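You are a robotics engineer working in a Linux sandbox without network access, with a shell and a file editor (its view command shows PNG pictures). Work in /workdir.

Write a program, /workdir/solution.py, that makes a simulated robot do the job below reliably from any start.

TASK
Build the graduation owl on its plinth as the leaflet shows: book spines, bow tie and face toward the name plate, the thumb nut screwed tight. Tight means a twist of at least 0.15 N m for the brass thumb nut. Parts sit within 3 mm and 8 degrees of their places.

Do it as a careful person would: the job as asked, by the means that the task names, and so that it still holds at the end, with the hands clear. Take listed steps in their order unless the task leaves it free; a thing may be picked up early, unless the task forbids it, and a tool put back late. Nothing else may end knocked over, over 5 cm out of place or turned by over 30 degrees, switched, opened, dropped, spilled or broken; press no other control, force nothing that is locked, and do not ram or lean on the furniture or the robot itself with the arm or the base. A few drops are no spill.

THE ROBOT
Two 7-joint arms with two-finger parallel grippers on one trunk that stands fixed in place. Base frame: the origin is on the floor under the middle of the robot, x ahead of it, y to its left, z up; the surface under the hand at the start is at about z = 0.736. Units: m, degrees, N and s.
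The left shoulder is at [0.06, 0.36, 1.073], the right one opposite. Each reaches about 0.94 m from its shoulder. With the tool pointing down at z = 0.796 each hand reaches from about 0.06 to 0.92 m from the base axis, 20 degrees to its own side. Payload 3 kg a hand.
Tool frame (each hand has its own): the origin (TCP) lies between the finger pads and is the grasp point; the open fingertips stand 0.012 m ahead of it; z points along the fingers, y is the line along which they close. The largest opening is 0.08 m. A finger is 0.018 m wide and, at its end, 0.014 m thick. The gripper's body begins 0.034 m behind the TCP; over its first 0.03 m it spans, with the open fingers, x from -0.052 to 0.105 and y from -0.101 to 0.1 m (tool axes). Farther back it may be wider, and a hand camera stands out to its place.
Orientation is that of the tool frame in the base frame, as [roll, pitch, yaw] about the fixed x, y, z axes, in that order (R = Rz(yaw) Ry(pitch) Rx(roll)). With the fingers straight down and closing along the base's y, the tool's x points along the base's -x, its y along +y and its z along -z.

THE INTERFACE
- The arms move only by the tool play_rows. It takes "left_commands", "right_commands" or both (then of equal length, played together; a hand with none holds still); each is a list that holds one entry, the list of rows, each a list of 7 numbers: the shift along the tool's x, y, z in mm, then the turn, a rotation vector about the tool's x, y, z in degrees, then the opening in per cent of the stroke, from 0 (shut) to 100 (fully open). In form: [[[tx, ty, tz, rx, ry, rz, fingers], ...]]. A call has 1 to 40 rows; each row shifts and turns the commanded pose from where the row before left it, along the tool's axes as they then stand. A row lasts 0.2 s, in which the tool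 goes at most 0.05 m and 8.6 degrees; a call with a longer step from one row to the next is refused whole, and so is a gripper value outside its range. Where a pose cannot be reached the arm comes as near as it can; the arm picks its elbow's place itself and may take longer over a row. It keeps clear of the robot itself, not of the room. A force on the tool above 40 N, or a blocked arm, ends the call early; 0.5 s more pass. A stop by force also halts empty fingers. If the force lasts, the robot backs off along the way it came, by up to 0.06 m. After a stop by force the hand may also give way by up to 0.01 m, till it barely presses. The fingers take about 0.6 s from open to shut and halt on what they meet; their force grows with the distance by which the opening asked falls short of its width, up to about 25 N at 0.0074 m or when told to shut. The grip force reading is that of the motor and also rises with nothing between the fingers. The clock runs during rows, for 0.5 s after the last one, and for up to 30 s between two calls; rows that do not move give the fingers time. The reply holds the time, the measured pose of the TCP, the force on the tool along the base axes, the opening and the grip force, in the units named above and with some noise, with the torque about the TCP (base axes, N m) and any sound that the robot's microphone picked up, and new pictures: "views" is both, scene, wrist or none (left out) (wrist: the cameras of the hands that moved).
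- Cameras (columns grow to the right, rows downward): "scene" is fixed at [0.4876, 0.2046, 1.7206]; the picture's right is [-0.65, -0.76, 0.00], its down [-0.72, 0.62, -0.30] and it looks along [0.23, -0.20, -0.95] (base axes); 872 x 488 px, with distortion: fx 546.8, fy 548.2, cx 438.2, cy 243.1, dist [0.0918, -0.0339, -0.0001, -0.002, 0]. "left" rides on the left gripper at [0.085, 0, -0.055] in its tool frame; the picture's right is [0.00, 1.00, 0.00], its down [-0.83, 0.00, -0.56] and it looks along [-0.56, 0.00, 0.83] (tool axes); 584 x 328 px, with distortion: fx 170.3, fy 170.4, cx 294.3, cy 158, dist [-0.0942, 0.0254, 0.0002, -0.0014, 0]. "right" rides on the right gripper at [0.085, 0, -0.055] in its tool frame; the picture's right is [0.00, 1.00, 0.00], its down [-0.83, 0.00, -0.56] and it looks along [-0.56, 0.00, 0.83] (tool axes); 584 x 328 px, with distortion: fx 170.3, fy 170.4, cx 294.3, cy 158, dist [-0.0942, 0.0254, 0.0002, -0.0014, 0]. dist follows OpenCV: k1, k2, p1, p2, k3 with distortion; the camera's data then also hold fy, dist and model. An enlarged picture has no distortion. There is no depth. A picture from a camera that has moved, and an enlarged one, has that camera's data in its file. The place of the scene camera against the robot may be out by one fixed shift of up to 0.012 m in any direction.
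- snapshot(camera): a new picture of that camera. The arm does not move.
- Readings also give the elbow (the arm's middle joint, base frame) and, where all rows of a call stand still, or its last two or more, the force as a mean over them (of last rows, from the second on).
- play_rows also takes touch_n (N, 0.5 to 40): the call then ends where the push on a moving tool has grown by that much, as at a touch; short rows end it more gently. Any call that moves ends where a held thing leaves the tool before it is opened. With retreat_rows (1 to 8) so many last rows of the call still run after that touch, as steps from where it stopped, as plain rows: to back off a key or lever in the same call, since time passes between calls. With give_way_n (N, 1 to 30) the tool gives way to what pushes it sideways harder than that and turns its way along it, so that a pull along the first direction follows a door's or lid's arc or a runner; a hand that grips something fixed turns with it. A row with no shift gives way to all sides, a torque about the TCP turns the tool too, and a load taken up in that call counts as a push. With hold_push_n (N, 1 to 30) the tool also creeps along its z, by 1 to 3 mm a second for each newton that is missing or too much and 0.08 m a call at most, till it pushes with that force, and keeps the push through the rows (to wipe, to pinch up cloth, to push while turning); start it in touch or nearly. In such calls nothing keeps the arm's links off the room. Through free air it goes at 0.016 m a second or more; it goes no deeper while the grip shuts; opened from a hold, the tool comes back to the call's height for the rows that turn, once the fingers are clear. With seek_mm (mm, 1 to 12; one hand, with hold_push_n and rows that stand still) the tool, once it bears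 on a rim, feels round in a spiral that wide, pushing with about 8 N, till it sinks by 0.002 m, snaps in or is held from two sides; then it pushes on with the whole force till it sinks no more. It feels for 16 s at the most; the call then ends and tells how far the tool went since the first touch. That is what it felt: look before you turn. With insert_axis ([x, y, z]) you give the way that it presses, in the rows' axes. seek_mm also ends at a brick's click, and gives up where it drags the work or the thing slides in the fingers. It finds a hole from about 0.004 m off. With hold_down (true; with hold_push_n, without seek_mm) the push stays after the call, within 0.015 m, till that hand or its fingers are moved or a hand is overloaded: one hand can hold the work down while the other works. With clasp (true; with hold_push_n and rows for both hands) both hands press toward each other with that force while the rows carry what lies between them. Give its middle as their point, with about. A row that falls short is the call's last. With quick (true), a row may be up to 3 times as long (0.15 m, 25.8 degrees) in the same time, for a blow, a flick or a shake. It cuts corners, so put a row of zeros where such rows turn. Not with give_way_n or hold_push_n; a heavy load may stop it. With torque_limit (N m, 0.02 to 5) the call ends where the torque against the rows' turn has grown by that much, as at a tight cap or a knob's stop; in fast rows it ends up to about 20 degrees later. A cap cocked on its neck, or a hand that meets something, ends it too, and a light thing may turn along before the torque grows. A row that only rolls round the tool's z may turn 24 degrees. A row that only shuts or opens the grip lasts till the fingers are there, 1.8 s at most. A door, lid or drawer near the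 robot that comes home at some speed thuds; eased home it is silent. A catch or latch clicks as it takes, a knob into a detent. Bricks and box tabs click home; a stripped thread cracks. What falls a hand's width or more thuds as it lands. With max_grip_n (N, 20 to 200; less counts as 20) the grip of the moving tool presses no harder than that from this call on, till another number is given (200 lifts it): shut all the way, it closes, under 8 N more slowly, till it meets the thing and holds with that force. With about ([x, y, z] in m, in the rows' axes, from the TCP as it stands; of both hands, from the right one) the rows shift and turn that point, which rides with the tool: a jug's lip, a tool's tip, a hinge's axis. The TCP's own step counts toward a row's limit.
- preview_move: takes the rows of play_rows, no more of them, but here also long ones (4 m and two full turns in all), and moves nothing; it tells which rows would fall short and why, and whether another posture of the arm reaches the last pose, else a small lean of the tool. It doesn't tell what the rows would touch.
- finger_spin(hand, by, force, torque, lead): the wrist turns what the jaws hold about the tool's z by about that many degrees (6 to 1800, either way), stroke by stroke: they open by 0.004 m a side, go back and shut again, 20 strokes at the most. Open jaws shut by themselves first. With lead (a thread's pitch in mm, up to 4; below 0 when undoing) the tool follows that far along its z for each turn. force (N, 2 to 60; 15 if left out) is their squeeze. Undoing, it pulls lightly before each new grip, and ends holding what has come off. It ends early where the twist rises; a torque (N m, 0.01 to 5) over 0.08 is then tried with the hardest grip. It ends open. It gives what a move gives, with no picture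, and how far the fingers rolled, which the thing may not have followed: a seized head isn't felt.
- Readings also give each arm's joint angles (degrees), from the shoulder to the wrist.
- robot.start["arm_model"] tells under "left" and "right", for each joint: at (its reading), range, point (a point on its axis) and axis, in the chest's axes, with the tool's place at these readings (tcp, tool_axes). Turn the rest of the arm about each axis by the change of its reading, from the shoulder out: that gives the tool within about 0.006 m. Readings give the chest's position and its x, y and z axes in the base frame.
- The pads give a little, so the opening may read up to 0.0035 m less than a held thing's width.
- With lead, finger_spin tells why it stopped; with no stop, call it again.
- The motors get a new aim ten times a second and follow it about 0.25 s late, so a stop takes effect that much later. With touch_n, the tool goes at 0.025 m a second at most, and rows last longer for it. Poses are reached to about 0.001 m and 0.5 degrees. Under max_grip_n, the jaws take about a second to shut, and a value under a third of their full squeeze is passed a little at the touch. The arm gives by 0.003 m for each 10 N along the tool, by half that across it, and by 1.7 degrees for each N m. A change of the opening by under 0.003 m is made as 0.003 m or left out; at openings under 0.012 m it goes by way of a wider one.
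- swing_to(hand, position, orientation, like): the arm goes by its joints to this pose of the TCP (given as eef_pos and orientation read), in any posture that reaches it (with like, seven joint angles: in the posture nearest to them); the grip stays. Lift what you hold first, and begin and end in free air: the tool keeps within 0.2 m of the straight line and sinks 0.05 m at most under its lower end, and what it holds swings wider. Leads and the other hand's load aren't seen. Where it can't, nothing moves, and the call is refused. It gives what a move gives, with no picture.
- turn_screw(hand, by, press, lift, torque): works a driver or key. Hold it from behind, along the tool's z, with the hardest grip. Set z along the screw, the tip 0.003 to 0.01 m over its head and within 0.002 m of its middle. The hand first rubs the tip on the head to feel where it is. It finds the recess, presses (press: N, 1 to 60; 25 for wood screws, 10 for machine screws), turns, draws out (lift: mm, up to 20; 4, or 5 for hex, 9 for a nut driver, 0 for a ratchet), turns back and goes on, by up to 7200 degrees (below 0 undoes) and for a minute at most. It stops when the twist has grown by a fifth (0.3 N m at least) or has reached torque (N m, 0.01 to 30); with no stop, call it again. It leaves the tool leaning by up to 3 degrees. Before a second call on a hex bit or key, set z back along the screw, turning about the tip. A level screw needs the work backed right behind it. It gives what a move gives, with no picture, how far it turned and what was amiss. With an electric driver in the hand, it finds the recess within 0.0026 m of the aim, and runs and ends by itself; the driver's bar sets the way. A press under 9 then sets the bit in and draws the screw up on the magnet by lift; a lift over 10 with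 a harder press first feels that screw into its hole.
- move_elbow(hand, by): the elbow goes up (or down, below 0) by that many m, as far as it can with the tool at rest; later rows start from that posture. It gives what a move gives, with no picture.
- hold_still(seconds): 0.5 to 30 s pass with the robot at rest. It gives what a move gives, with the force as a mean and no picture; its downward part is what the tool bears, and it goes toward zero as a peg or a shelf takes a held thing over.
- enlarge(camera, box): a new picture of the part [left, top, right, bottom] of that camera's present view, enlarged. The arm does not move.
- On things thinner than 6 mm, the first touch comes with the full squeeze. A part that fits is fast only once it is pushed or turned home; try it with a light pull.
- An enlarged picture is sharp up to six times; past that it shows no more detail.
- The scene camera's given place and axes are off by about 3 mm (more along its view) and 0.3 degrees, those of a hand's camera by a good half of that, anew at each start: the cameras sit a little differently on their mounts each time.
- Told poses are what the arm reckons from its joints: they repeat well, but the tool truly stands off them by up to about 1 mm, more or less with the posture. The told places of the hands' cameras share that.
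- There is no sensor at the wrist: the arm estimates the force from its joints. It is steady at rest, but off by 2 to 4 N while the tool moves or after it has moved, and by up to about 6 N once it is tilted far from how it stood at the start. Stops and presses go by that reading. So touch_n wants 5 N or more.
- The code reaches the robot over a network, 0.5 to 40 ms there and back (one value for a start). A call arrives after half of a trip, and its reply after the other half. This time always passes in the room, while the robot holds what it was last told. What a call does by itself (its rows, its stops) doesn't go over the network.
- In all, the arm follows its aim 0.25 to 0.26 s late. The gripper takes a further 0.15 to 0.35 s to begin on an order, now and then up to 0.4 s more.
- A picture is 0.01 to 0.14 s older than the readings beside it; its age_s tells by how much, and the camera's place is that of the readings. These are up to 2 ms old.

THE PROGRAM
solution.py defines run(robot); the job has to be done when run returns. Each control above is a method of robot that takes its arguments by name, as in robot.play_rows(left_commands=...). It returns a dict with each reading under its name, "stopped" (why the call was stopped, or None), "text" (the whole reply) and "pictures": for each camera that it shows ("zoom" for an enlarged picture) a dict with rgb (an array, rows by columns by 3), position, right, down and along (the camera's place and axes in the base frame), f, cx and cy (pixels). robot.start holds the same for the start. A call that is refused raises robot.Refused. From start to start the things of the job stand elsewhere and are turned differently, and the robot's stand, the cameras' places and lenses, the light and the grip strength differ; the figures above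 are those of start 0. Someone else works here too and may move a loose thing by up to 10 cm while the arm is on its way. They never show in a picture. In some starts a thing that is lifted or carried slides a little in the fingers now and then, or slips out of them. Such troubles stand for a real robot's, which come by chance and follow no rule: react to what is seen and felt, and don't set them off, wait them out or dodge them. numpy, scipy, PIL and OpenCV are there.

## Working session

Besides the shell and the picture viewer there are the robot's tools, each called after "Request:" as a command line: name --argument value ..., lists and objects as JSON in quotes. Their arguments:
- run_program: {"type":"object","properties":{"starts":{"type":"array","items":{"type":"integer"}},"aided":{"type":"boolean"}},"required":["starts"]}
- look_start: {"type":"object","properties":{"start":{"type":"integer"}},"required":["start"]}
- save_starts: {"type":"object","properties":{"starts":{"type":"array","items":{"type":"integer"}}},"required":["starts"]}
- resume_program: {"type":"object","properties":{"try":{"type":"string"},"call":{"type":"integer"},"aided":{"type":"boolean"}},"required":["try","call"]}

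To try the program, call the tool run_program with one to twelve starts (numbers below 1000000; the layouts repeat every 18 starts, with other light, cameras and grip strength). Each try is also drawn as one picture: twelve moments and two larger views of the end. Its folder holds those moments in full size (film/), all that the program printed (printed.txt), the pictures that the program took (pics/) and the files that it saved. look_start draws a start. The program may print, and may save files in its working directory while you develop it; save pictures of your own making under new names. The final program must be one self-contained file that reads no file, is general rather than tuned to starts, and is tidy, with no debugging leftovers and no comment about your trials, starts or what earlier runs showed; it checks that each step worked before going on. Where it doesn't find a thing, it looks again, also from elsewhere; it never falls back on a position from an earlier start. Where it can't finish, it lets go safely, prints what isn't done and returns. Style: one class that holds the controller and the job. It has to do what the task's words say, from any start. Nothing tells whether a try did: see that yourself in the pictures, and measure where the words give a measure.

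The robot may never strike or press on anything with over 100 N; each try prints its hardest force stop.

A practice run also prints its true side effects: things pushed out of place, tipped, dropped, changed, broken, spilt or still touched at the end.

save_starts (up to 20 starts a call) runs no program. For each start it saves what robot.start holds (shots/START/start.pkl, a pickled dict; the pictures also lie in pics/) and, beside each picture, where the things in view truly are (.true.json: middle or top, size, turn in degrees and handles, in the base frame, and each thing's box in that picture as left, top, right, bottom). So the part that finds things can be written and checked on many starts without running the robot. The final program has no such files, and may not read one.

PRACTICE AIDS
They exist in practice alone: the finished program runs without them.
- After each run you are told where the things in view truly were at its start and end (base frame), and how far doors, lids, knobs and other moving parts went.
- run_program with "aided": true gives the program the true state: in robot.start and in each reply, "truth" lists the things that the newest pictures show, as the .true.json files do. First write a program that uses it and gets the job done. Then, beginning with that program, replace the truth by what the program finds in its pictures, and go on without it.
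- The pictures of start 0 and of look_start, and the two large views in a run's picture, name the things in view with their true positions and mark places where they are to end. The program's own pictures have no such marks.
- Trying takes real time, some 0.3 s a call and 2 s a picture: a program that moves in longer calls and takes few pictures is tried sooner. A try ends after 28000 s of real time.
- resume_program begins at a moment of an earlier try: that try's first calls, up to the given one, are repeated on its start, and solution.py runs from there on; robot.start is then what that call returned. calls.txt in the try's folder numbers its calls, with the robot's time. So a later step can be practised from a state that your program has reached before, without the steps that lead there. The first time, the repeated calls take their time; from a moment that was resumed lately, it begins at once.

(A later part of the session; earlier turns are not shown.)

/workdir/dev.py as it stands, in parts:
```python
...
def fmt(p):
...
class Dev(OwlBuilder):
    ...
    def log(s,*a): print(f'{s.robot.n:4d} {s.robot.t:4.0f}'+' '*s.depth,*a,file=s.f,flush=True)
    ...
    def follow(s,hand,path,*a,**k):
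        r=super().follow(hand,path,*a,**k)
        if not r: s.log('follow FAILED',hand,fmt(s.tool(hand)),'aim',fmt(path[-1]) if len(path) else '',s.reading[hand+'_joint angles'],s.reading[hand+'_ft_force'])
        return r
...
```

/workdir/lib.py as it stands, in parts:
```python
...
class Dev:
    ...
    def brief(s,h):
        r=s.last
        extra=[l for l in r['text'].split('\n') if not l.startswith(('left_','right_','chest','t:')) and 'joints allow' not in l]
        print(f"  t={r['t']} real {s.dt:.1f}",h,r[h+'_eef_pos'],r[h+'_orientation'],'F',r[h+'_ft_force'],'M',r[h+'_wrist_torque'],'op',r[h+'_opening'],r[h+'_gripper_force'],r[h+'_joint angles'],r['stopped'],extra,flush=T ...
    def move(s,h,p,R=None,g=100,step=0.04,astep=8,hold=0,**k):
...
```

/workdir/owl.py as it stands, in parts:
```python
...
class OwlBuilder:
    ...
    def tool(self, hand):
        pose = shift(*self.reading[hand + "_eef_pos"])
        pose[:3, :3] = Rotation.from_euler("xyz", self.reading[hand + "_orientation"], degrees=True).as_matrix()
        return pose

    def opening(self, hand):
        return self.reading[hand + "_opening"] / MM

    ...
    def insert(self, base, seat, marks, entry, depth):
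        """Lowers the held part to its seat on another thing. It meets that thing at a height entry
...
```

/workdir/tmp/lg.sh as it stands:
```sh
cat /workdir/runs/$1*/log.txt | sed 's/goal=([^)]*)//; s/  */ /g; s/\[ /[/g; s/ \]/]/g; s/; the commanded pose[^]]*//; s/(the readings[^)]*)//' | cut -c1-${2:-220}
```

```bash
cd /workdir && sh tmp/lg.sh 016 330; ls runs/016*; tail -c 1500 runs/015*/calls.txt; ls runs/015*
```

```text
 1 660 start (784.8,178.2,937.2 y-35.0 t179.2) F [0.3, 0.1, 0.4] M [0.02, 0.0, -0.22] op 0.0359 [('plinth', [0.784, 0.178, 0.829], -110.0), ('tassel', [0.771, 0.161, 0.903], -130.0), ('nut', [0.784, 0.178, 0.927], 167.0)] 1
 2 719 !! finger_spin ['fingers rolled: 293.0', 'strokes: 7', 'stopped: the twist at the wrist rose to the torque asked for'] [24.9, 44.6, -15.4, 73.6, 11.8, 62.5, 95.8]
 3 719 spin (784.8,177.2,936.0 y-92.7 t179.2) F [0.9, 1.6, 0.3] M [-0.15, 0.08, -0.08] op 0.0361 [('plinth', [0.784, 0.177, 0.829], -110.0), ('tassel', [0.77, 0.161, 0.903], -131.0), ('nut', [0.784, 0.177, 0.926], -129.0)] 107
 5 720 back (784.8,177.3,935.8 y-73.0 t179.2) F [1.9, 1.6, 0.6] M [-0.14, 0.14, -0.15] op 0.0361 [('plinth', [0.784, 0.177, 0.829], -110.0), ('tassel', [0.77, 0.161, 0.903], -131.0), ('nut', [0.784, 0.177, 0.926], -129.0)] 109
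 5 720 95.8 114.3
 7 722 forth (784.8,177.2,935.8 y-77.9 t179.2) F [0.8, 1.0, 0.2] M [-0.06, -0.03, -0.03] op 0.0361 [('plinth', [0.784, 0.177, 0.829], -110.0), ('tassel', [0.77, 0.161, 0.903], -131.0), ('nut', [0.784, 0.177, 0.926], -129.0)] 110
 10 724 shut (784.8,177.1,935.8 y-77.9 t179.2) F [1.2, 0.9, 0.4] M [-0.05, -0.01, -0.04] op 0.0242 [('plinth', [0.784, 0.177, 0.829], -110.0), ('tassel', [0.77, 0.161, 0.903], -131.0), ('nut', [0.784, 0.177, 0.926], -129.0)] 114
 13 726 push (785.0,177.1,935.7 y-77.9 t179.1) F [-2.6, 2.1, 11.2] M [-0.05, 0.11, -0.01] op 0.0242 [('plinth', [0.784, 0.177, 0.829], -110.0), ('tassel', [0.771, 0.161, 0.903], -131.0), ('nut', [0.785, 0.177, 0.926], -129.0)] 121
 15 728 turn (785.1,177.0,935.6 y-87.9 t179.0) F [-1.4, 2.4, 9.8] M [-0.17, 0.14, 0.0] op 0.0242 [('plinth', [0.785, 0.177, 0.829], -110.0), ('tassel', [0.771, 0.161, 0.903], -131.0), ('nut', [0.785, 0.177, 0.926], -139.0)] 129
 17 730 turn (785.2,177.0,935.6 y-97.9 t179.0) F [-1.9, 1.7, 10.1] M [-0.01, 0.21, -0.03] op 0.0242 [('plinth', [0.785, 0.177, 0.829], -110.0), ('tassel', [0.771, 0.161, 0.903], -131.0), ('nut', [0.785, 0.177, 0.926], -149.0)] 136
 19 731 turn (785.3,176.9,934.6 y-107.8 t178.8) F [-0.5, 1.6, 9.8] M [-0.06, 0.19, -0.06] op 0.0244 [('plinth', [0.785, 0.177, 0.829], -111.0), ('tassel', [0.771, 0.161, 0.903], -131.0), ('nut', [0.785, 0.177, 0.926], -153.0)] 143
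 21 733 turn (785.2,177.0,933.2 y-118.0 t179.1) F [-1.5, 1.5, 10.7] M [0.04, 0.09, -0.12] op 0.0241 [('plinth', [0.785, 0.177, 0.829], -111.0), ('tassel', [0.771, 0.161, 0.903], -131.0), ('nut', [0.785, 0.177, 0.926], -153.0)] 149
 23 735 turn (785.4,177.1,931.8 y-128.3 t179.0) F [1.4, 0.1, 8.9] M [0.08, 0.12, -0.17] op 0.0229 [('plinth', [0.785, 0.177, 0.829], -111.0), ('tassel', [0.771, 0.161, 0.903], -131.0), ('nut', [0.785, 0.177, 0.926], -153.0)] 156
 24 738 !! play_rows ['stopped in row 6 (left hand): the torque grew by the amount asked] 
 25 738 turn (785.6,177.2,931.5 y-137.1 t179.1) F [1.0, 0.4, 0.7] M [0.01, 0.06, -0.22] op 0.0227 [('plinth', [0.785, 0.177, 0.829], -110.0), ('tassel', [0.771, 0.161, 0.903], -131.0), ('nut', [0.785, 0.177, 0.926], -160.0)] 166
 27 739 open (785.6,177.2,931.5 y-136.6 t179.1) F [0.8, 0.0, 1.1] M [0.06, 0.0, -0.07] op 0.0357 [('plinth', [0.785, 0.177, 0.829], -110.0), ('tassel', [0.771, 0.161, 0.903], -131.0), ('nut', [0.785, 0.177, 0.926], -160.0)] 168
 27 739 END real 168 built 10
calls.txt
cases.pkl
film
film.png
log.txt
ov
pics
printed.txt
solution.py
==> runs/015_start11/calls.txt <==
6 s enlarge
458 530.4 s play_rows
459 530.4 s enlarge
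460 532.0 s play_rows
461 533.4 s play_rows
462 533.4 s enlarge
463 535.0 s play_rows
464 536.7 s play_rows
465 543.4 s play_rows
466 543.4 s enlarge
467 543.5 s enlarge
468 543.5 s enlarge
469 543.6 s enlarge
470 543.6 s enlarge
471 543.6 s enlarge
472 543.7 s snapshot
473 546.9 s play_rows
474 546.9 s enlarge
475 546.9 s enlarge
476 547.0 s enlarge
477 547.0 s enlarge
478 547.0 s enlarge
479 547.1 s enlarge
480 547.1 s snapshot
481 550.1 s play_rows
482 550.1 s enlarge
483 550.1 s enlarge
484 550.2 s enlarge
485 550.2 s enlarge
486 550.3 s enlarge
487 550.3 s enlarge
488 550.4 s snapshot
489 556.1 s play_rows
490 556.1 s enlarge
491 558.5 s play_rows
492 558.6 s enlarge
493 558.7 s enlarge
494 561.3 s play_rows
495 561.3 s enlarge
496 562.9 s play_rows
497 564.3 s play_rows
498 564.4 s enlarge
499 565.8 s play_rows
500 567.0 s play_rows
501 568.7 s play_rows
502 575.7 s play_rows
503 575.7 s snapshot
504 575.8 s enlarge
505 578.0 s play_rows
506 578.1 s enlarge
507 581.0 s play_rows
508 582.9 s play_rows
509 583.8 s play_rows
510 585.4 s play_rows
511 585.4 s enlarge
512 590.4 s play_rows
513 590.5 s enlarge
514 593.4 s play_rows
515 593.5 s enlarge
516 593.6 s enlarge
517 596.3 s play_rows
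518 596.3 s enlarge
519 597.9 s play_rows
520 598.0 s enlarge
521 599.2 s play_rows
522 600.6 s play_rows
523 600.7 s enlarge
524 601.9 s play_rows
525 603.4 s play_rows
526 605.1 s play_rows
527 605.2 s enlarge
528 609.0 s play_rows

==> runs/015_start9/calls.txt <==
1 473.8 s enlarge
352 473.8 s enlarge
353 475.9 s play_rows
354 475.9 s enlarge
355 476.0 s enlarge
356 476.2 s enlarge
357 478.5 s play_rows
358 478.5 s enlarge
359 479.9 s play_rows
360 482.0 s play_rows
361 482.0 s enlarge
362 483.2 s play_rows
363 484.3 s play_rows
364 485.8 s play_rows
365 485.8 s enlarge
366 490.3 s play_rows
367 490.3 s snapshot
368 490.3 s enlarge
369 492.5 s play_rows
370 492.5 s enlarge
371 495.4 s play_rows
372 496.7 s play_rows
373 497.6 s play_rows
374 499.1 s play_rows
375 499.1 s enlarge
376 502.0 s play_rows
377 502.0 s enlarge
378 502.0 s enlarge
379 504.4 s play_rows
380 504.4 s enlarge
381 504.4 s enlarge
382 504.6 s enlarge
383 507.0 s play_rows
384 507.0 s enlarge
385 508.3 s play_rows
386 510.0 s play_rows
387 510.0 s enlarge
388 511.4 s play_rows
389 512.5 s play_rows
390 514.1 s play_rows
391 514.1 s enlarge
392 518.1 s play_rows
393 518.1 s snapshot
394 518.1 s enlarge
395 520.3 s play_rows
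396 520.3 s enlarge
397 523.2 s play_rows
398 524.5 s play_rows
399 525.4 s play_rows
400 526.9 s play_rows
401 526.9 s enlarge
402 531.8 s play_rows
403 531.8 s enlarge
404 531.8 s enlarge
405 534.1 s play_rows
406 534.1 s enlarge
407 534.2 s enlarge
408 534.4 s enlarge
409 536.7 s play_rows
410 536.7 s enlarge
411 538.0 s play_rows
412 539.2 s play_rows
413 600.3 s finger_spin
414 600.3 s enlarge
415 660.0 s finger_spin
416 660.0 s enlarge
417 704.6 s finger_spin
418 704.6 s enlarge
419 706.3 s play_rows
420 706.3 s enlarge
421 710.3 s play_rows
runs/015_start11:
calls.txt
cases.pkl
film
film.png
log.txt
ov
pics
printed.txt
solution.py
state0.pkl
state213.pkl
state329.pkl
state355.pkl
state50.pkl
state78.pkl

runs/015_start9:
calls.txt
cases.pkl
film
film.png
log.txt
ov
pics
printed.txt
solution.py
state0.pkl
state139.pkl
state185.pkl
state211.pkl
state228.pkl
state252.pkl
state287.pkl
state313.pkl
state339.pkl
state365.pkl
state391.pkl
state50.pkl
state95.pkl
```

```bash
cd /workdir && tail -32 runs/016*/calls.txt | head -16; cat > solution.py <<'EOF'
import sys; sys.path.insert(0,'/workdir')
import dev
from dev import *
def job(d):
    h='left'
    def rep(w,n=10):
        M=np.array([d.robot.r.hold_still(seconds=.5)[h+'_wrist_torque'] for _ in range(n)])
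        r=d.reading;d.robot.snapshot(camera='scene');T=d.robot.truth
        d.log(w,fmt(d.tool(h)),'F',r[h+'_ft_force'],'M',r[h+'_wrist_torque'][2],'mean %.3f sd %.3f'%(M[:,2].mean(),M[:,2].std()),'op',r[h+'_opening'],r[h+'_gripper_force'],[(n,T[n][0]['yaw']) for n in('plinth','tassel','nut') if n in T],round(time.time()-d.t0))
    rep('start')
    print(d.robot.r.hold_still(seconds=3)['text'])
    d.log([d.robot.r.hold_still(seconds=3)[h+'_wrist_torque'] for _ in range(4)])
    for a in [6,6,4,3,3,3,3,3,3,3]:
        d.reading=d.robot.play_rows(left_commands=[[[0,0,0,0,0,a/2,0]]*2+[[0,0,0,0,0,0,0]]*2]);rep('turn')
    d.reading=d.robot.play_rows(left_commands=[[[0,0,0,0,0,0,45]]*2]);rep('open')
def run(robot): dev.run(robot,job,'/workdir/runs/015_start9/state391.pkl')
EOF
```

```text
411 538.0 s play_rows
412 539.2 s play_rows
413 600.3 s finger_spin
414 600.3 s enlarge
415 660.0 s finger_spin
416 660.0 s snapshot
417 719.0 s finger_spin
418 719.0 s snapshot
419 720.5 s play_rows
420 720.5 s snapshot
421 721.6 s play_rows
422 721.6 s snapshot
423 722.9 s play_rows
424 723.8 s play_rows
425 723.8 s snapshot
426 724.8 s play_rows
```

Request:
resume_program --try "016_start9" --call 424 --aided true

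```text
start 9: the program ran to its end; ended at 876 s after 148 calls; force stops 0; side effects: none; picture: runs/017_start9/film.png
truly, at the start (base frame, m): owl plinth middle [0.8, 0.178, 0.829], turned -136.0 degrees; red wooden book middle [0.554, 0.433, 0.739], turned 12.0 degrees; green wooden book middle [0.713, 0.283, 0.739], turned -176.0 degrees; blue wooden book middle [0.582, 0.283, 0.739], turned -82.0 degrees; owl body middle [0.666, 0.517, 0.757], turned -21.0 degrees; owl wing middle [0.669, 0.356, 0.754], turned 24.0 degrees; owl wing middle [0.774, 0.37, 0.754], turned -49.0 degrees; bow tie collar middle [0.616, 0.169, 0.737], turned 61.0 degrees; owl head middle [0.697, 0.432, 0.751], turned -3.0 degrees; mortarboard middle [0.763, 0.032, 0.739], turned 169.0 degrees; gold tassel middle [0.669, 0.067, 0.767], turned -96.0 degrees; brass thumb nut middle [0.669, -0.037, 0.738], turned -47.0 degrees; crayon box middle [0.601, -0.157, 0.744], turned -86.0 degrees; raisin box middle [0.612, -0.251, 0.744], turned -83.0 degrees; wing stand middle [0.635, 0.072, 0.76], turned -96.0 degrees; sticker box middle [0.623, -0.345, 0.744], turned -80.0 degrees
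truly, at the end (base frame, m): owl plinth middle [0.784, 0.177, 0.829], turned -114.0 degrees; red wooden book middle [0.784, 0.177, 0.753], turned -114.0 degrees; green wooden book middle [0.784, 0.176, 0.769], turned -114.0 degrees; blue wooden book middle [0.784, 0.177, 0.785], turned -113.0 degrees; owl body middle [0.784, 0.176, 0.819], turned -114.0 degrees; owl wing middle [0.774, 0.154, 0.824], turned -114.0 degrees; owl wing middle [0.794, 0.199, 0.824], turned 66.0 degrees; bow tie collar middle [0.777, 0.18, 0.851], turned -114.0 degrees; owl head middle [0.781, 0.178, 0.877], turned -114.0 degrees; mortarboard middle [0.784, 0.177, 0.905], turned 155.0 degrees; gold tassel middle [0.769, 0.161, 0.903], turned -135.0 degrees; brass thumb nut middle [0.784, 0.177, 0.926], turned -161.0 degrees; owl leaflet middle [0.975, 0.27, 0.863], turned -83.0 degrees; wing stand middle [0.636, 0.072, 0.76], turned -97.0 degrees; sticker box middle [0.623, -0.345, 0.744], turned -80.0 degrees; raisin box middle [0.612, -0.251, 0.744], turned -83.0 degrees
t: 737.4
left_eef_pos: [0.7847, 0.1772, 0.9359]
left_orientation: [-179.2, 0.0, -77.9]
left_ft_force: [0.9, 0.9, 0.5]
left_mean force: [1.02, 0.92, 0.37]
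left_wrist_torque: [-0.04, 0.0, -0.02]
left_opening: 0.0242
left_gripper_force: 23.1
left_joint angles: [26.6, 45.1, -17.8, 73.4, 13.7, 62.9, 109.8]
left_elbow: [0.3211, 0.258, 1.241]
right_eef_pos: [0.4103, -0.3801, 1.0399]
right_orientation: [-180.0, 0.0, -180.0]
right_ft_force: [-1.9, -0.9, 0.7]
right_mean force: [-1.94, -0.94, 0.66]
right_wrist_torque: [0.05, -0.1, -0.27]
right_opening: 0.08
right_gripper_force: 0.0
right_joint angles: [8.6, -34.2, -11.6, 155.6, -7.7, 58.2, 2.9]
right_elbow: [-0.0471, -0.3931, 1.3801]
chest position: [0.0001, -0.0001, 1.0729]
chest axes: [[1.0, 0.0, 0.0], [0.0, 1.0, 0.0], [0.0, 0.0, 1.0]]
```

```bash
cd /workdir && sh tmp/lg.sh 017 330
```

```text
 1 724 start (784.7,177.2,935.9 y-77.9 t179.2) F [1.2, 0.9, 0.4] M -0.04 mean -0.021 sd 0.007 op 0.0242 23.2 [('plinth', -110.0), ('tassel', -131.0), ('nut', -129.0)] 23
 1 724 [[-0.05, 0.0, -0.01], [-0.06, 0.01, -0.02], [-0.04, 0.01, -0.02], [-0.05, 0.02, -0.02]]
 3 753 turn (784.7,177.2,935.8 y-84.1 t179.2) F [0.2, 1.2, 0.7] M 0.06 mean 0.049 sd 0.007 op 0.0242 22.9 [('plinth', -110.0), ('tassel', -131.0), ('nut', -136.0)] 85
 5 764 turn (784.7,177.3,935.8 y-89.9 t179.2) F [1.0, -0.7, -0.9] M -0.07 mean -0.122 sd 0.010 op 0.0242 22.9 [('plinth', -110.0), ('tassel', -131.0), ('nut', -142.0)] 113
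 7 775 turn (784.7,177.3,935.8 y-93.7 t179.3) F [1.1, -0.1, 0.1] M -0.11 mean -0.143 sd 0.009 op 0.0242 22.6 [('plinth', -111.0), ('tassel', -131.0), ('nut', -145.0)] 138
 9 787 turn (784.6,177.3,935.8 y-96.9 t179.3) F [0.8, -0.3, 0.1] M -0.09 mean -0.140 sd 0.010 op 0.0242 23.3 [('plinth', -111.0), ('tassel', -131.0), ('nut', -149.0)] 163
 11 798 turn (784.6,177.3,935.8 y-99.8 t179.3) F [1.1, -1.0, -0.2] M -0.07 mean -0.146 sd 0.021 op 0.0242 23.4 [('plinth', -111.0), ('tassel', -132.0), ('nut', -152.0)] 188
 13 809 turn (784.2,177.1,935.8 y-102.9 t179.2) F [0.7, -0.5, -0.3] M 0.0 mean -0.056 sd 0.011 op 0.0242 22.8 [('plinth', -112.0), ('tassel', -133.0), ('nut', -155.0)] 213
 15 821 turn (784.4,177.6,935.8 y-105.8 t179.2) F [-0.2, 0.8, -0.4] M -0.1 mean -0.156 sd 0.014 op 0.0242 22.4 [('plinth', -113.0), ('tassel', -134.0), ('nut', -157.0)] 240
 17 832 turn (784.5,177.5,935.8 y-108.6 t179.3) F [1.1, 0.3, -0.4] M 0.01 mean -0.134 sd 0.026 op 0.0242 23.1 [('plinth', -113.0), ('tassel', -134.0), ('nut', -160.0)] 265
 19 843 turn (784.5,177.6,935.8 y-111.5 t179.4) F [1.7, 0.4, -0.8] M 0.1 mean 0.010 sd 0.026 op 0.0243 23.1 [('plinth', -113.0), ('tassel', -134.0), ('nut', -160.0)] 289
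 21 855 turn (784.4,177.2,935.8 y-114.7 t179.1) F [1.4, 0.1, 0.0] M -0.08 mean -0.166 sd 0.019 op 0.0243 22.8 [('plinth', -114.0), ('tassel', -135.0), ('nut', -161.0)] 314
 23 866 open (784.4,177.4,935.8 y-114.9 t179.1) F [0.9, 0.5, -0.3] M -0.2 mean -0.203 sd 0.005 op 0.0363 0.1 [('plinth', -114.0), ('tassel', -135.0), ('nut', -161.0)] 320
 23 866 END real 320 built 10
```

```bash
cd /workdir && cat > solution.py <<'EOF'
import sys; sys.path.insert(0,'/workdir')
import dev
from dev import *
def job(d):
    h='left';R=d.robot.r
    def P(rows,**k):
        d.reading=R.play_rows(left_commands=[rows],**k);return d.reading
    mz=lambda r:r[h+'_wrist_torque'][2]
    def step(a,n,down=0,g=0,**k):
        r=P([[0,0,down,0,0,0,g]]*bool(down)+[[0,0,0,0,0,a,g]]*n,**k);m=[mz(r)];F=r[h+'_ft_force'];st=r['stopped'];t=fmt(d.tool(h))
        m+=[mz(R.hold_still(seconds=.5)) for _ in range(2)]
        o=[mz(P([[0,0,0,0,0,0,38]]*2))]+[mz(R.hold_still(seconds=.5)) for _ in range(2)]
        d.robot.snapshot(camera='scene');T=d.robot.truth
        d.log(a,n,down,g,t,F,m,o,'dM %.3f'%(m[0]-np.mean(o)),st,[(n,T[n][0]['yaw']) for n in('plinth','nut') if n in T],round(time.time()-d.t0))
        P([[0,0,-down,0,0,0,38]]+[[0,0,0,0,0,-a,38]]*n)
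    shut=lambda:P([[0,0,0,0,0,0,0]]*4)
    step(8,1);step(8,1,g=38);step(8,2,g=38)
    for a,n,dn in[(8,1,0),(6,1,0),(6,1,1.2),(8,2,1.2),(8,4,1.2),(20,2,1.2),(8,4,0)]:
        shut();step(a,n,dn)
    for tl in(.2,.25,.3):
        shut();step(8,5,1.2,torque_limit=tl)
def run(robot): dev.run(robot,job,'/workdir/runs/015_start9/state391.pkl')
EOF
```

```text
(no output)
```

Request:
resume_program --try "016_start9" --call 424 --aided true

```text
start 9: the program ran to its end; ended at 840 s after 114 calls; force stops 0; side effects: none; picture: runs/018_start9/film.png
truly, at the start (base frame, m): owl plinth middle [0.8, 0.178, 0.829], turned -136.0 degrees; red wooden book middle [0.554, 0.433, 0.739], turned 12.0 degrees; green wooden book middle [0.713, 0.283, 0.739], turned -176.0 degrees; blue wooden book middle [0.582, 0.283, 0.739], turned -82.0 degrees; owl body middle [0.666, 0.517, 0.757], turned -21.0 degrees; owl wing middle [0.669, 0.356, 0.754], turned 24.0 degrees; owl wing middle [0.774, 0.37, 0.754], turned -49.0 degrees; bow tie collar middle [0.616, 0.169, 0.737], turned 61.0 degrees; owl head middle [0.697, 0.432, 0.751], turned -3.0 degrees; mortarboard middle [0.763, 0.032, 0.739], turned 169.0 degrees; gold tassel middle [0.669, 0.067, 0.767], turned -96.0 degrees; brass thumb nut middle [0.669, -0.037, 0.738], turned -47.0 degrees; crayon box middle [0.601, -0.157, 0.744], turned -86.0 degrees; raisin box middle [0.612, -0.251, 0.744], turned -83.0 degrees; wing stand middle [0.635, 0.072, 0.76], turned -96.0 degrees; sticker box middle [0.623, -0.345, 0.744], turned -80.0 degrees
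truly, at the end (base frame, m): owl plinth middle [0.784, 0.178, 0.829], turned 175.0 degrees; red wooden book middle [0.783, 0.178, 0.753], turned 174.0 degrees; green wooden book middle [0.783, 0.178, 0.769], turned 174.0 degrees; blue wooden book middle [0.783, 0.178, 0.785], turned 175.0 degrees; owl body middle [0.783, 0.178, 0.819], turned 174.0 degrees; owl wing middle [0.759, 0.18, 0.824], turned 174.0 degrees; owl wing middle [0.808, 0.176, 0.824], turned -6.0 degrees; bow tie collar middle [0.784, 0.186, 0.851], turned 175.0 degrees; owl head middle [0.784, 0.181, 0.877], turned 174.0 degrees; mortarboard middle [0.783, 0.178, 0.905], turned 84.0 degrees; gold tassel middle [0.764, 0.187, 0.903], turned 154.0 degrees; brass thumb nut middle [0.784, 0.178, 0.926], turned 117.0 degrees; owl leaflet middle [0.975, 0.27, 0.863], turned -83.0 degrees; wing stand middle [0.636, 0.072, 0.76], turned -97.0 degrees; sticker box middle [0.623, -0.345, 0.744], turned -80.0 degrees; raisin box middle [0.612, -0.251, 0.744], turned -83.0 degrees
```

```bash
cd /workdir && sh tmp/lg.sh 018 330
```

```text
 1 724 8 1 0 0 (784.7,177.2,935.8 y-86.0 t179.2) [0.9, 0.7, 0.1] [-0.02, -0.05, -0.05] [-0.04, -0.04, -0.04] dM 0.020 None [('plinth', -110.0), ('nut', -137.0)] 10
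 2 724 8 1 0 38 (784.7,177.3,935.7 y-86.0 t179.2) [1.2, 1.0, 0.5] [-0.09, -0.11, -0.1] [-0.1, -0.11, -0.11] dM 0.017 None [('plinth', -110.0), ('nut', -137.0)] 14
 3 724 8 2 0 38 (784.9,176.9,936.1 y-94.2 t179.2) [1.3, -1.3, -0.7] [-0.06, -0.07, -0.08] [-0.07, -0.08, -0.08] dM 0.017 None [('plinth', -110.0), ('nut', -137.0)] 17
 4 724 8 1 0 0 (784.8,177.8,935.4 y-85.8 t179.2) [0.4, 0.9, -0.1] [0.06, 0.04, 0.04] [-0.09, -0.1, -0.1] dM 0.157 None [('plinth', -110.0), ('nut', -146.0)] 32
 5 724 6 1 0 0 (784.8,177.9,935.7 y-83.8 t179.1) [-0.7, 1.5, -0.5] [-0.03, -0.09, -0.1] [-0.15, -0.15, -0.15] dM 0.120 None [('plinth', -110.0), ('nut', -152.0)] 46
 6 724 6 1 1.2 0 (784.8,176.6,935.7 y-83.7 t179.2) [0.0, 1.3, 1.6] [0.0, -0.03, -0.03] [-0.08, -0.08, -0.08] dM 0.080 None [('plinth', -111.0), ('nut', -152.0)] 62
 7 724 8 2 1.2 0 (784.2,177.1,936.1 y-93.9 t179.2) [-1.4, 0.1, 4.0] [0.11, 0.04, 0.0] [-0.04, -0.04, -0.04] dM 0.150 None [('plinth', -112.0), ('nut', -161.0)] 77
 8 724 8 4 1.2 0 (784.8,177.7,935.9 y-110.0 t179.1) [3.2, -1.1, 2.3] [-0.02, -0.09, -0.09] [-0.14, -0.14, -0.14] dM 0.120 None [('plinth', -124.0), ('nut', -177.0)] 95
 9 724 20 2 1.2 0 (784.3,177.3,935.0 y-118.1 t179.4) [-0.4, -1.8, -1.2] [-0.16, -0.24, -0.24] [-0.19, -0.19, -0.19] dM 0.030 None [('plinth', -132.0), ('nut', 175.0)] 112
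 10 724 8 4 0 0 (784.6,177.0,936.3 y-109.9 t179.1) [-0.6, 0.1, 0.4] [-0.05, -0.09, -0.08] [-0.1, -0.11, -0.11] dM 0.057 None [('plinth', -164.0), ('nut', 143.0)] 131
 11 724 8 5 1.2 0 (784.4,177.9,935.2 y-117.6 t179.1) [0.6, -0.3, 1.6] [-0.15, -0.22, -0.21] [-0.26, -0.25, -0.26] dM 0.107 None [('plinth', -176.0), ('nut', 130.0)] 148
 12 724 8 5 1.2 0 (784.6,177.2,935.8 y-79.3 t179.3) [0.6, 1.5, 0.3] [-0.03, -0.09, -0.08] [-0.11, -0.11, -0.12] dM 0.083 stopped in row 3 (left hand): the torque grew by the amount asked] 165
 13 724 8 5 1.2 0 (784.2,177.1,936.8 y-87.7 t179.3) [0.9, 0.3, 4.1] [0.09, 0.04, 0.03] [-0.14, -0.15, -0.14] dM 0.233 None [('plinth', 175.0), ('nut', 117.0)] 185
 13 724 END real 186 built 10
```

```bash
cd /workdir && grep -n "search(\|locate(\|facing(" src/*.py tmp/*.py | cut -c1-150 | grep -v "^tmp/e[0-9]" | head -30; sh tmp/lg.sh 015_start11 200 | grep -n "!!\|FAILED\|RAISED" | head -20; sh tmp/lg.sh 015_start9 250 | tail -12
```

```text
src/d_find.py:20:def locate(name, guesses, views, others, span):
src/d_find.py:31:        return grade(form, facing(name, pose, views, others)[0], views, others, slack)
src/d_find.py:35:def facing(name, pose, views, others):
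src/d_find.py:64:        quality, pose = search(name, views, rough, {}, RESTS[name][:1])
src/d_find.py:85:def search(name, views, table, known, rests):
src/d_find.py:103:        quality, pose = locate(name, turned_about(name, GRID[i, j], table.z, rests), closest, others, 11 * MM)
src/d_find.py:135:        found.append(locate("leaflet", [rough @ turn(Z, yaw) for yaw in (-4, -2, 0, 2, 4)], views, (), 20 * MM))
src/f_job.py:262:                    unclear = name in LOOK_ALIKE and facing(name, pose, views, self.things(name))[1] < 200
src/f_job.py:275:            found.append(locate(name, guesses, views, self.things(), 3 * MM))
src/f_job.py:278:                quality, pose = search(name, views, self.table, self.known, rests)
src/f_job.py:332:        quality, pose = locate(name, guesses, views, self.things(name), 6 * MM)
tmp/g1.py:11:        elif n=='tassel': q,p=locate(n,[K['stand']@PEG@turn(Z,a) for a in range(0,360,10)],V,oth,.003)
tmp/g1.py:13:            q,p=search(n,V,tb,K,RESTS[n][:1])
tmp/g1.py:14:            if q<.8: q,p=max((q+.1,p),search(n,V,tb,K,RESTS[n][1:]),key=lambda a:a[0])
tmp/g1.py:18:        out.append(f"{n[:7]} {q:.2f}({fit(SHAPES[n],p,V3,[.1]*6,oth)[1]:.2f}) {norm(e[:3]):.1f}/{e[5]:.0f} {time.time()-t:.0f}s"+(f" f{fa
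23: 80 99 !! move_elbow ['left hand out of reach, approached as far as the arm can: row 1'] [34.0, 37.2, -22.9, 97.3, 8.3, 67.6, -21.8]
29: 91 113 !! play_rows ['stopped in row 9 (left hand): the held thing left the tool] 
30: 91 113 follow FAILED left (641.7,242.2,788.7 y-161.5 t169.6) aim (632.6,266.8,778.5 y-90.0 t159.9) [32.9, 39.9, -23.4, 107.6, 26.3, 47.8, 11.7] [-2.2, -1.0, 2.7]
31: 91 113 RAISED RuntimeError('the left hand did not get there (stopped in row 9 (left hand): the held thing left the tool]
40: 125 134 RAISED RuntimeError('the green book is not in the hand') ['put_down:1479', 'hover:1464', 'check_grasp:1290']
83: 241 283 !! play_rows ['stopped in row 8 (left hand): the held thing left the tool] 
84: 241 283 follow FAILED left (658.7,129.5,881.4 y125.8 t156.7) aim (695.8,-78.3,991.0 y178.3 t148.0) [36.8, 27.0, -16.0, 116.8, 51.0, 25.4, -75.2] [-2.4, -1.6, 0.4]
85: 241 283 RAISED RuntimeError('the left hand did not get there (stopped in row 8 (left hand): the held thing left the tool]
135: 360 431 !! play_rows ['right hand out of reach, approached as far as the arm can: row 4 (row 4: joint 6 at its end (1 is at the shoulder); short by 0.02 m and 0.0 degrees)'] 
136: 360 431 follow FAILED right (592.5,-247.6,871.1 y8.7 t138.3) aim (592.1,-247.5,822.5 y9.1 t137.7) [19.0, 22.8, -6.6, 148.1, 0.3, -32.5, -175.4] [-2.0, -0.2, -1.5]
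137: 360 431 RAISED RuntimeError('the right hand did not get there (out of reach)') ['add:1564', 'pick:1438', 'travel:1049', 'reach:993']
149: 417 485 !! move_elbow ['right hand out of reach, approached as far as the arm can: row 1'] [12.0, 28.2, 21.1, 114.6, -41.2, 29.9, -114.1]
172: 463 535 RAISED RuntimeError('the wing does not go onto the body') ['mount:1524', 'insert:1501']
199: 527 605 RAISED RuntimeError('the wing does not sit in its place') ['mount:1531']
 401 527 grasp False #104 q1.76 moved [0.2 0.6 -1.5 -0.4 -0.7 0.] (669.3,-36.1,751.4 y-3.1 t0.7) err[0.2 1.0 0.9 y-2 T0] op23.3
 401 527 plan nut -> cost=0.05 hand=left grip=grip(z[-0. 0. -1.] x[-0.5 0.9 0.] at[0. -0.4 13.5]) last=True 0s
 401 527 MOUNT (782.2,177.6,919.5 y-105.3 t0.2)
 407 534 measure plinth #105 q1.48 (782.6,177.3,731.2 y-104.9 t0.1) moved [0.4 0.4 -0.3 0.2 -0.1 0.4] err[0.9 0.5 0.7 y0 T0]
 408 534 grasp True #106 q1.39 moved [0.2 0.1 0.2 0.2 0.1 0.] (781.5,117.7,948.0 y-105.5 t0.0) err[1.5 0.7 1.5 y-3 T0] op23.3
 410 537 grasp True #107 q1.42 moved [-0.1 -0.2 -0. -0.4 -0. -0.1] (782.2,177.3,937.8 y-105.2 t0.7) err[1.2 0.4 1.3 y-2 T1] op23.3
 412 539 lower 6 -> 6.70 3s
 413 600 !! finger_spin ['fingers rolled: 960.0', 'strokes: 6'] [-9.5, 48.9, 35.3, 73.0, -28.7, 66.4, -197.2]
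 415 660 !! finger_spin ['fingers rolled: 890.0', 'strokes: 6'] [-8.9, 48.9, 34.1, 72.7, -27.5, 65.7, -188.1]
 417 705 !! finger_spin ['fingers rolled: 364.0', 'strokes: 5', 'stopped: the twist at the wrist rose to the torque asked for'] [9.3, 43.9, 6.9, 73.5, -5.5, 62.5, -31.2]
 420 706 measure nut #108 q1.56 (783.2,179.4,920.6 y-104.2 t0.5) moved [1.1 2. 1.4 -0.4 -0.2 0.7] err[0.2 1.4 2.1 y-3 T0]
 421 710 END real 803 built 11
```

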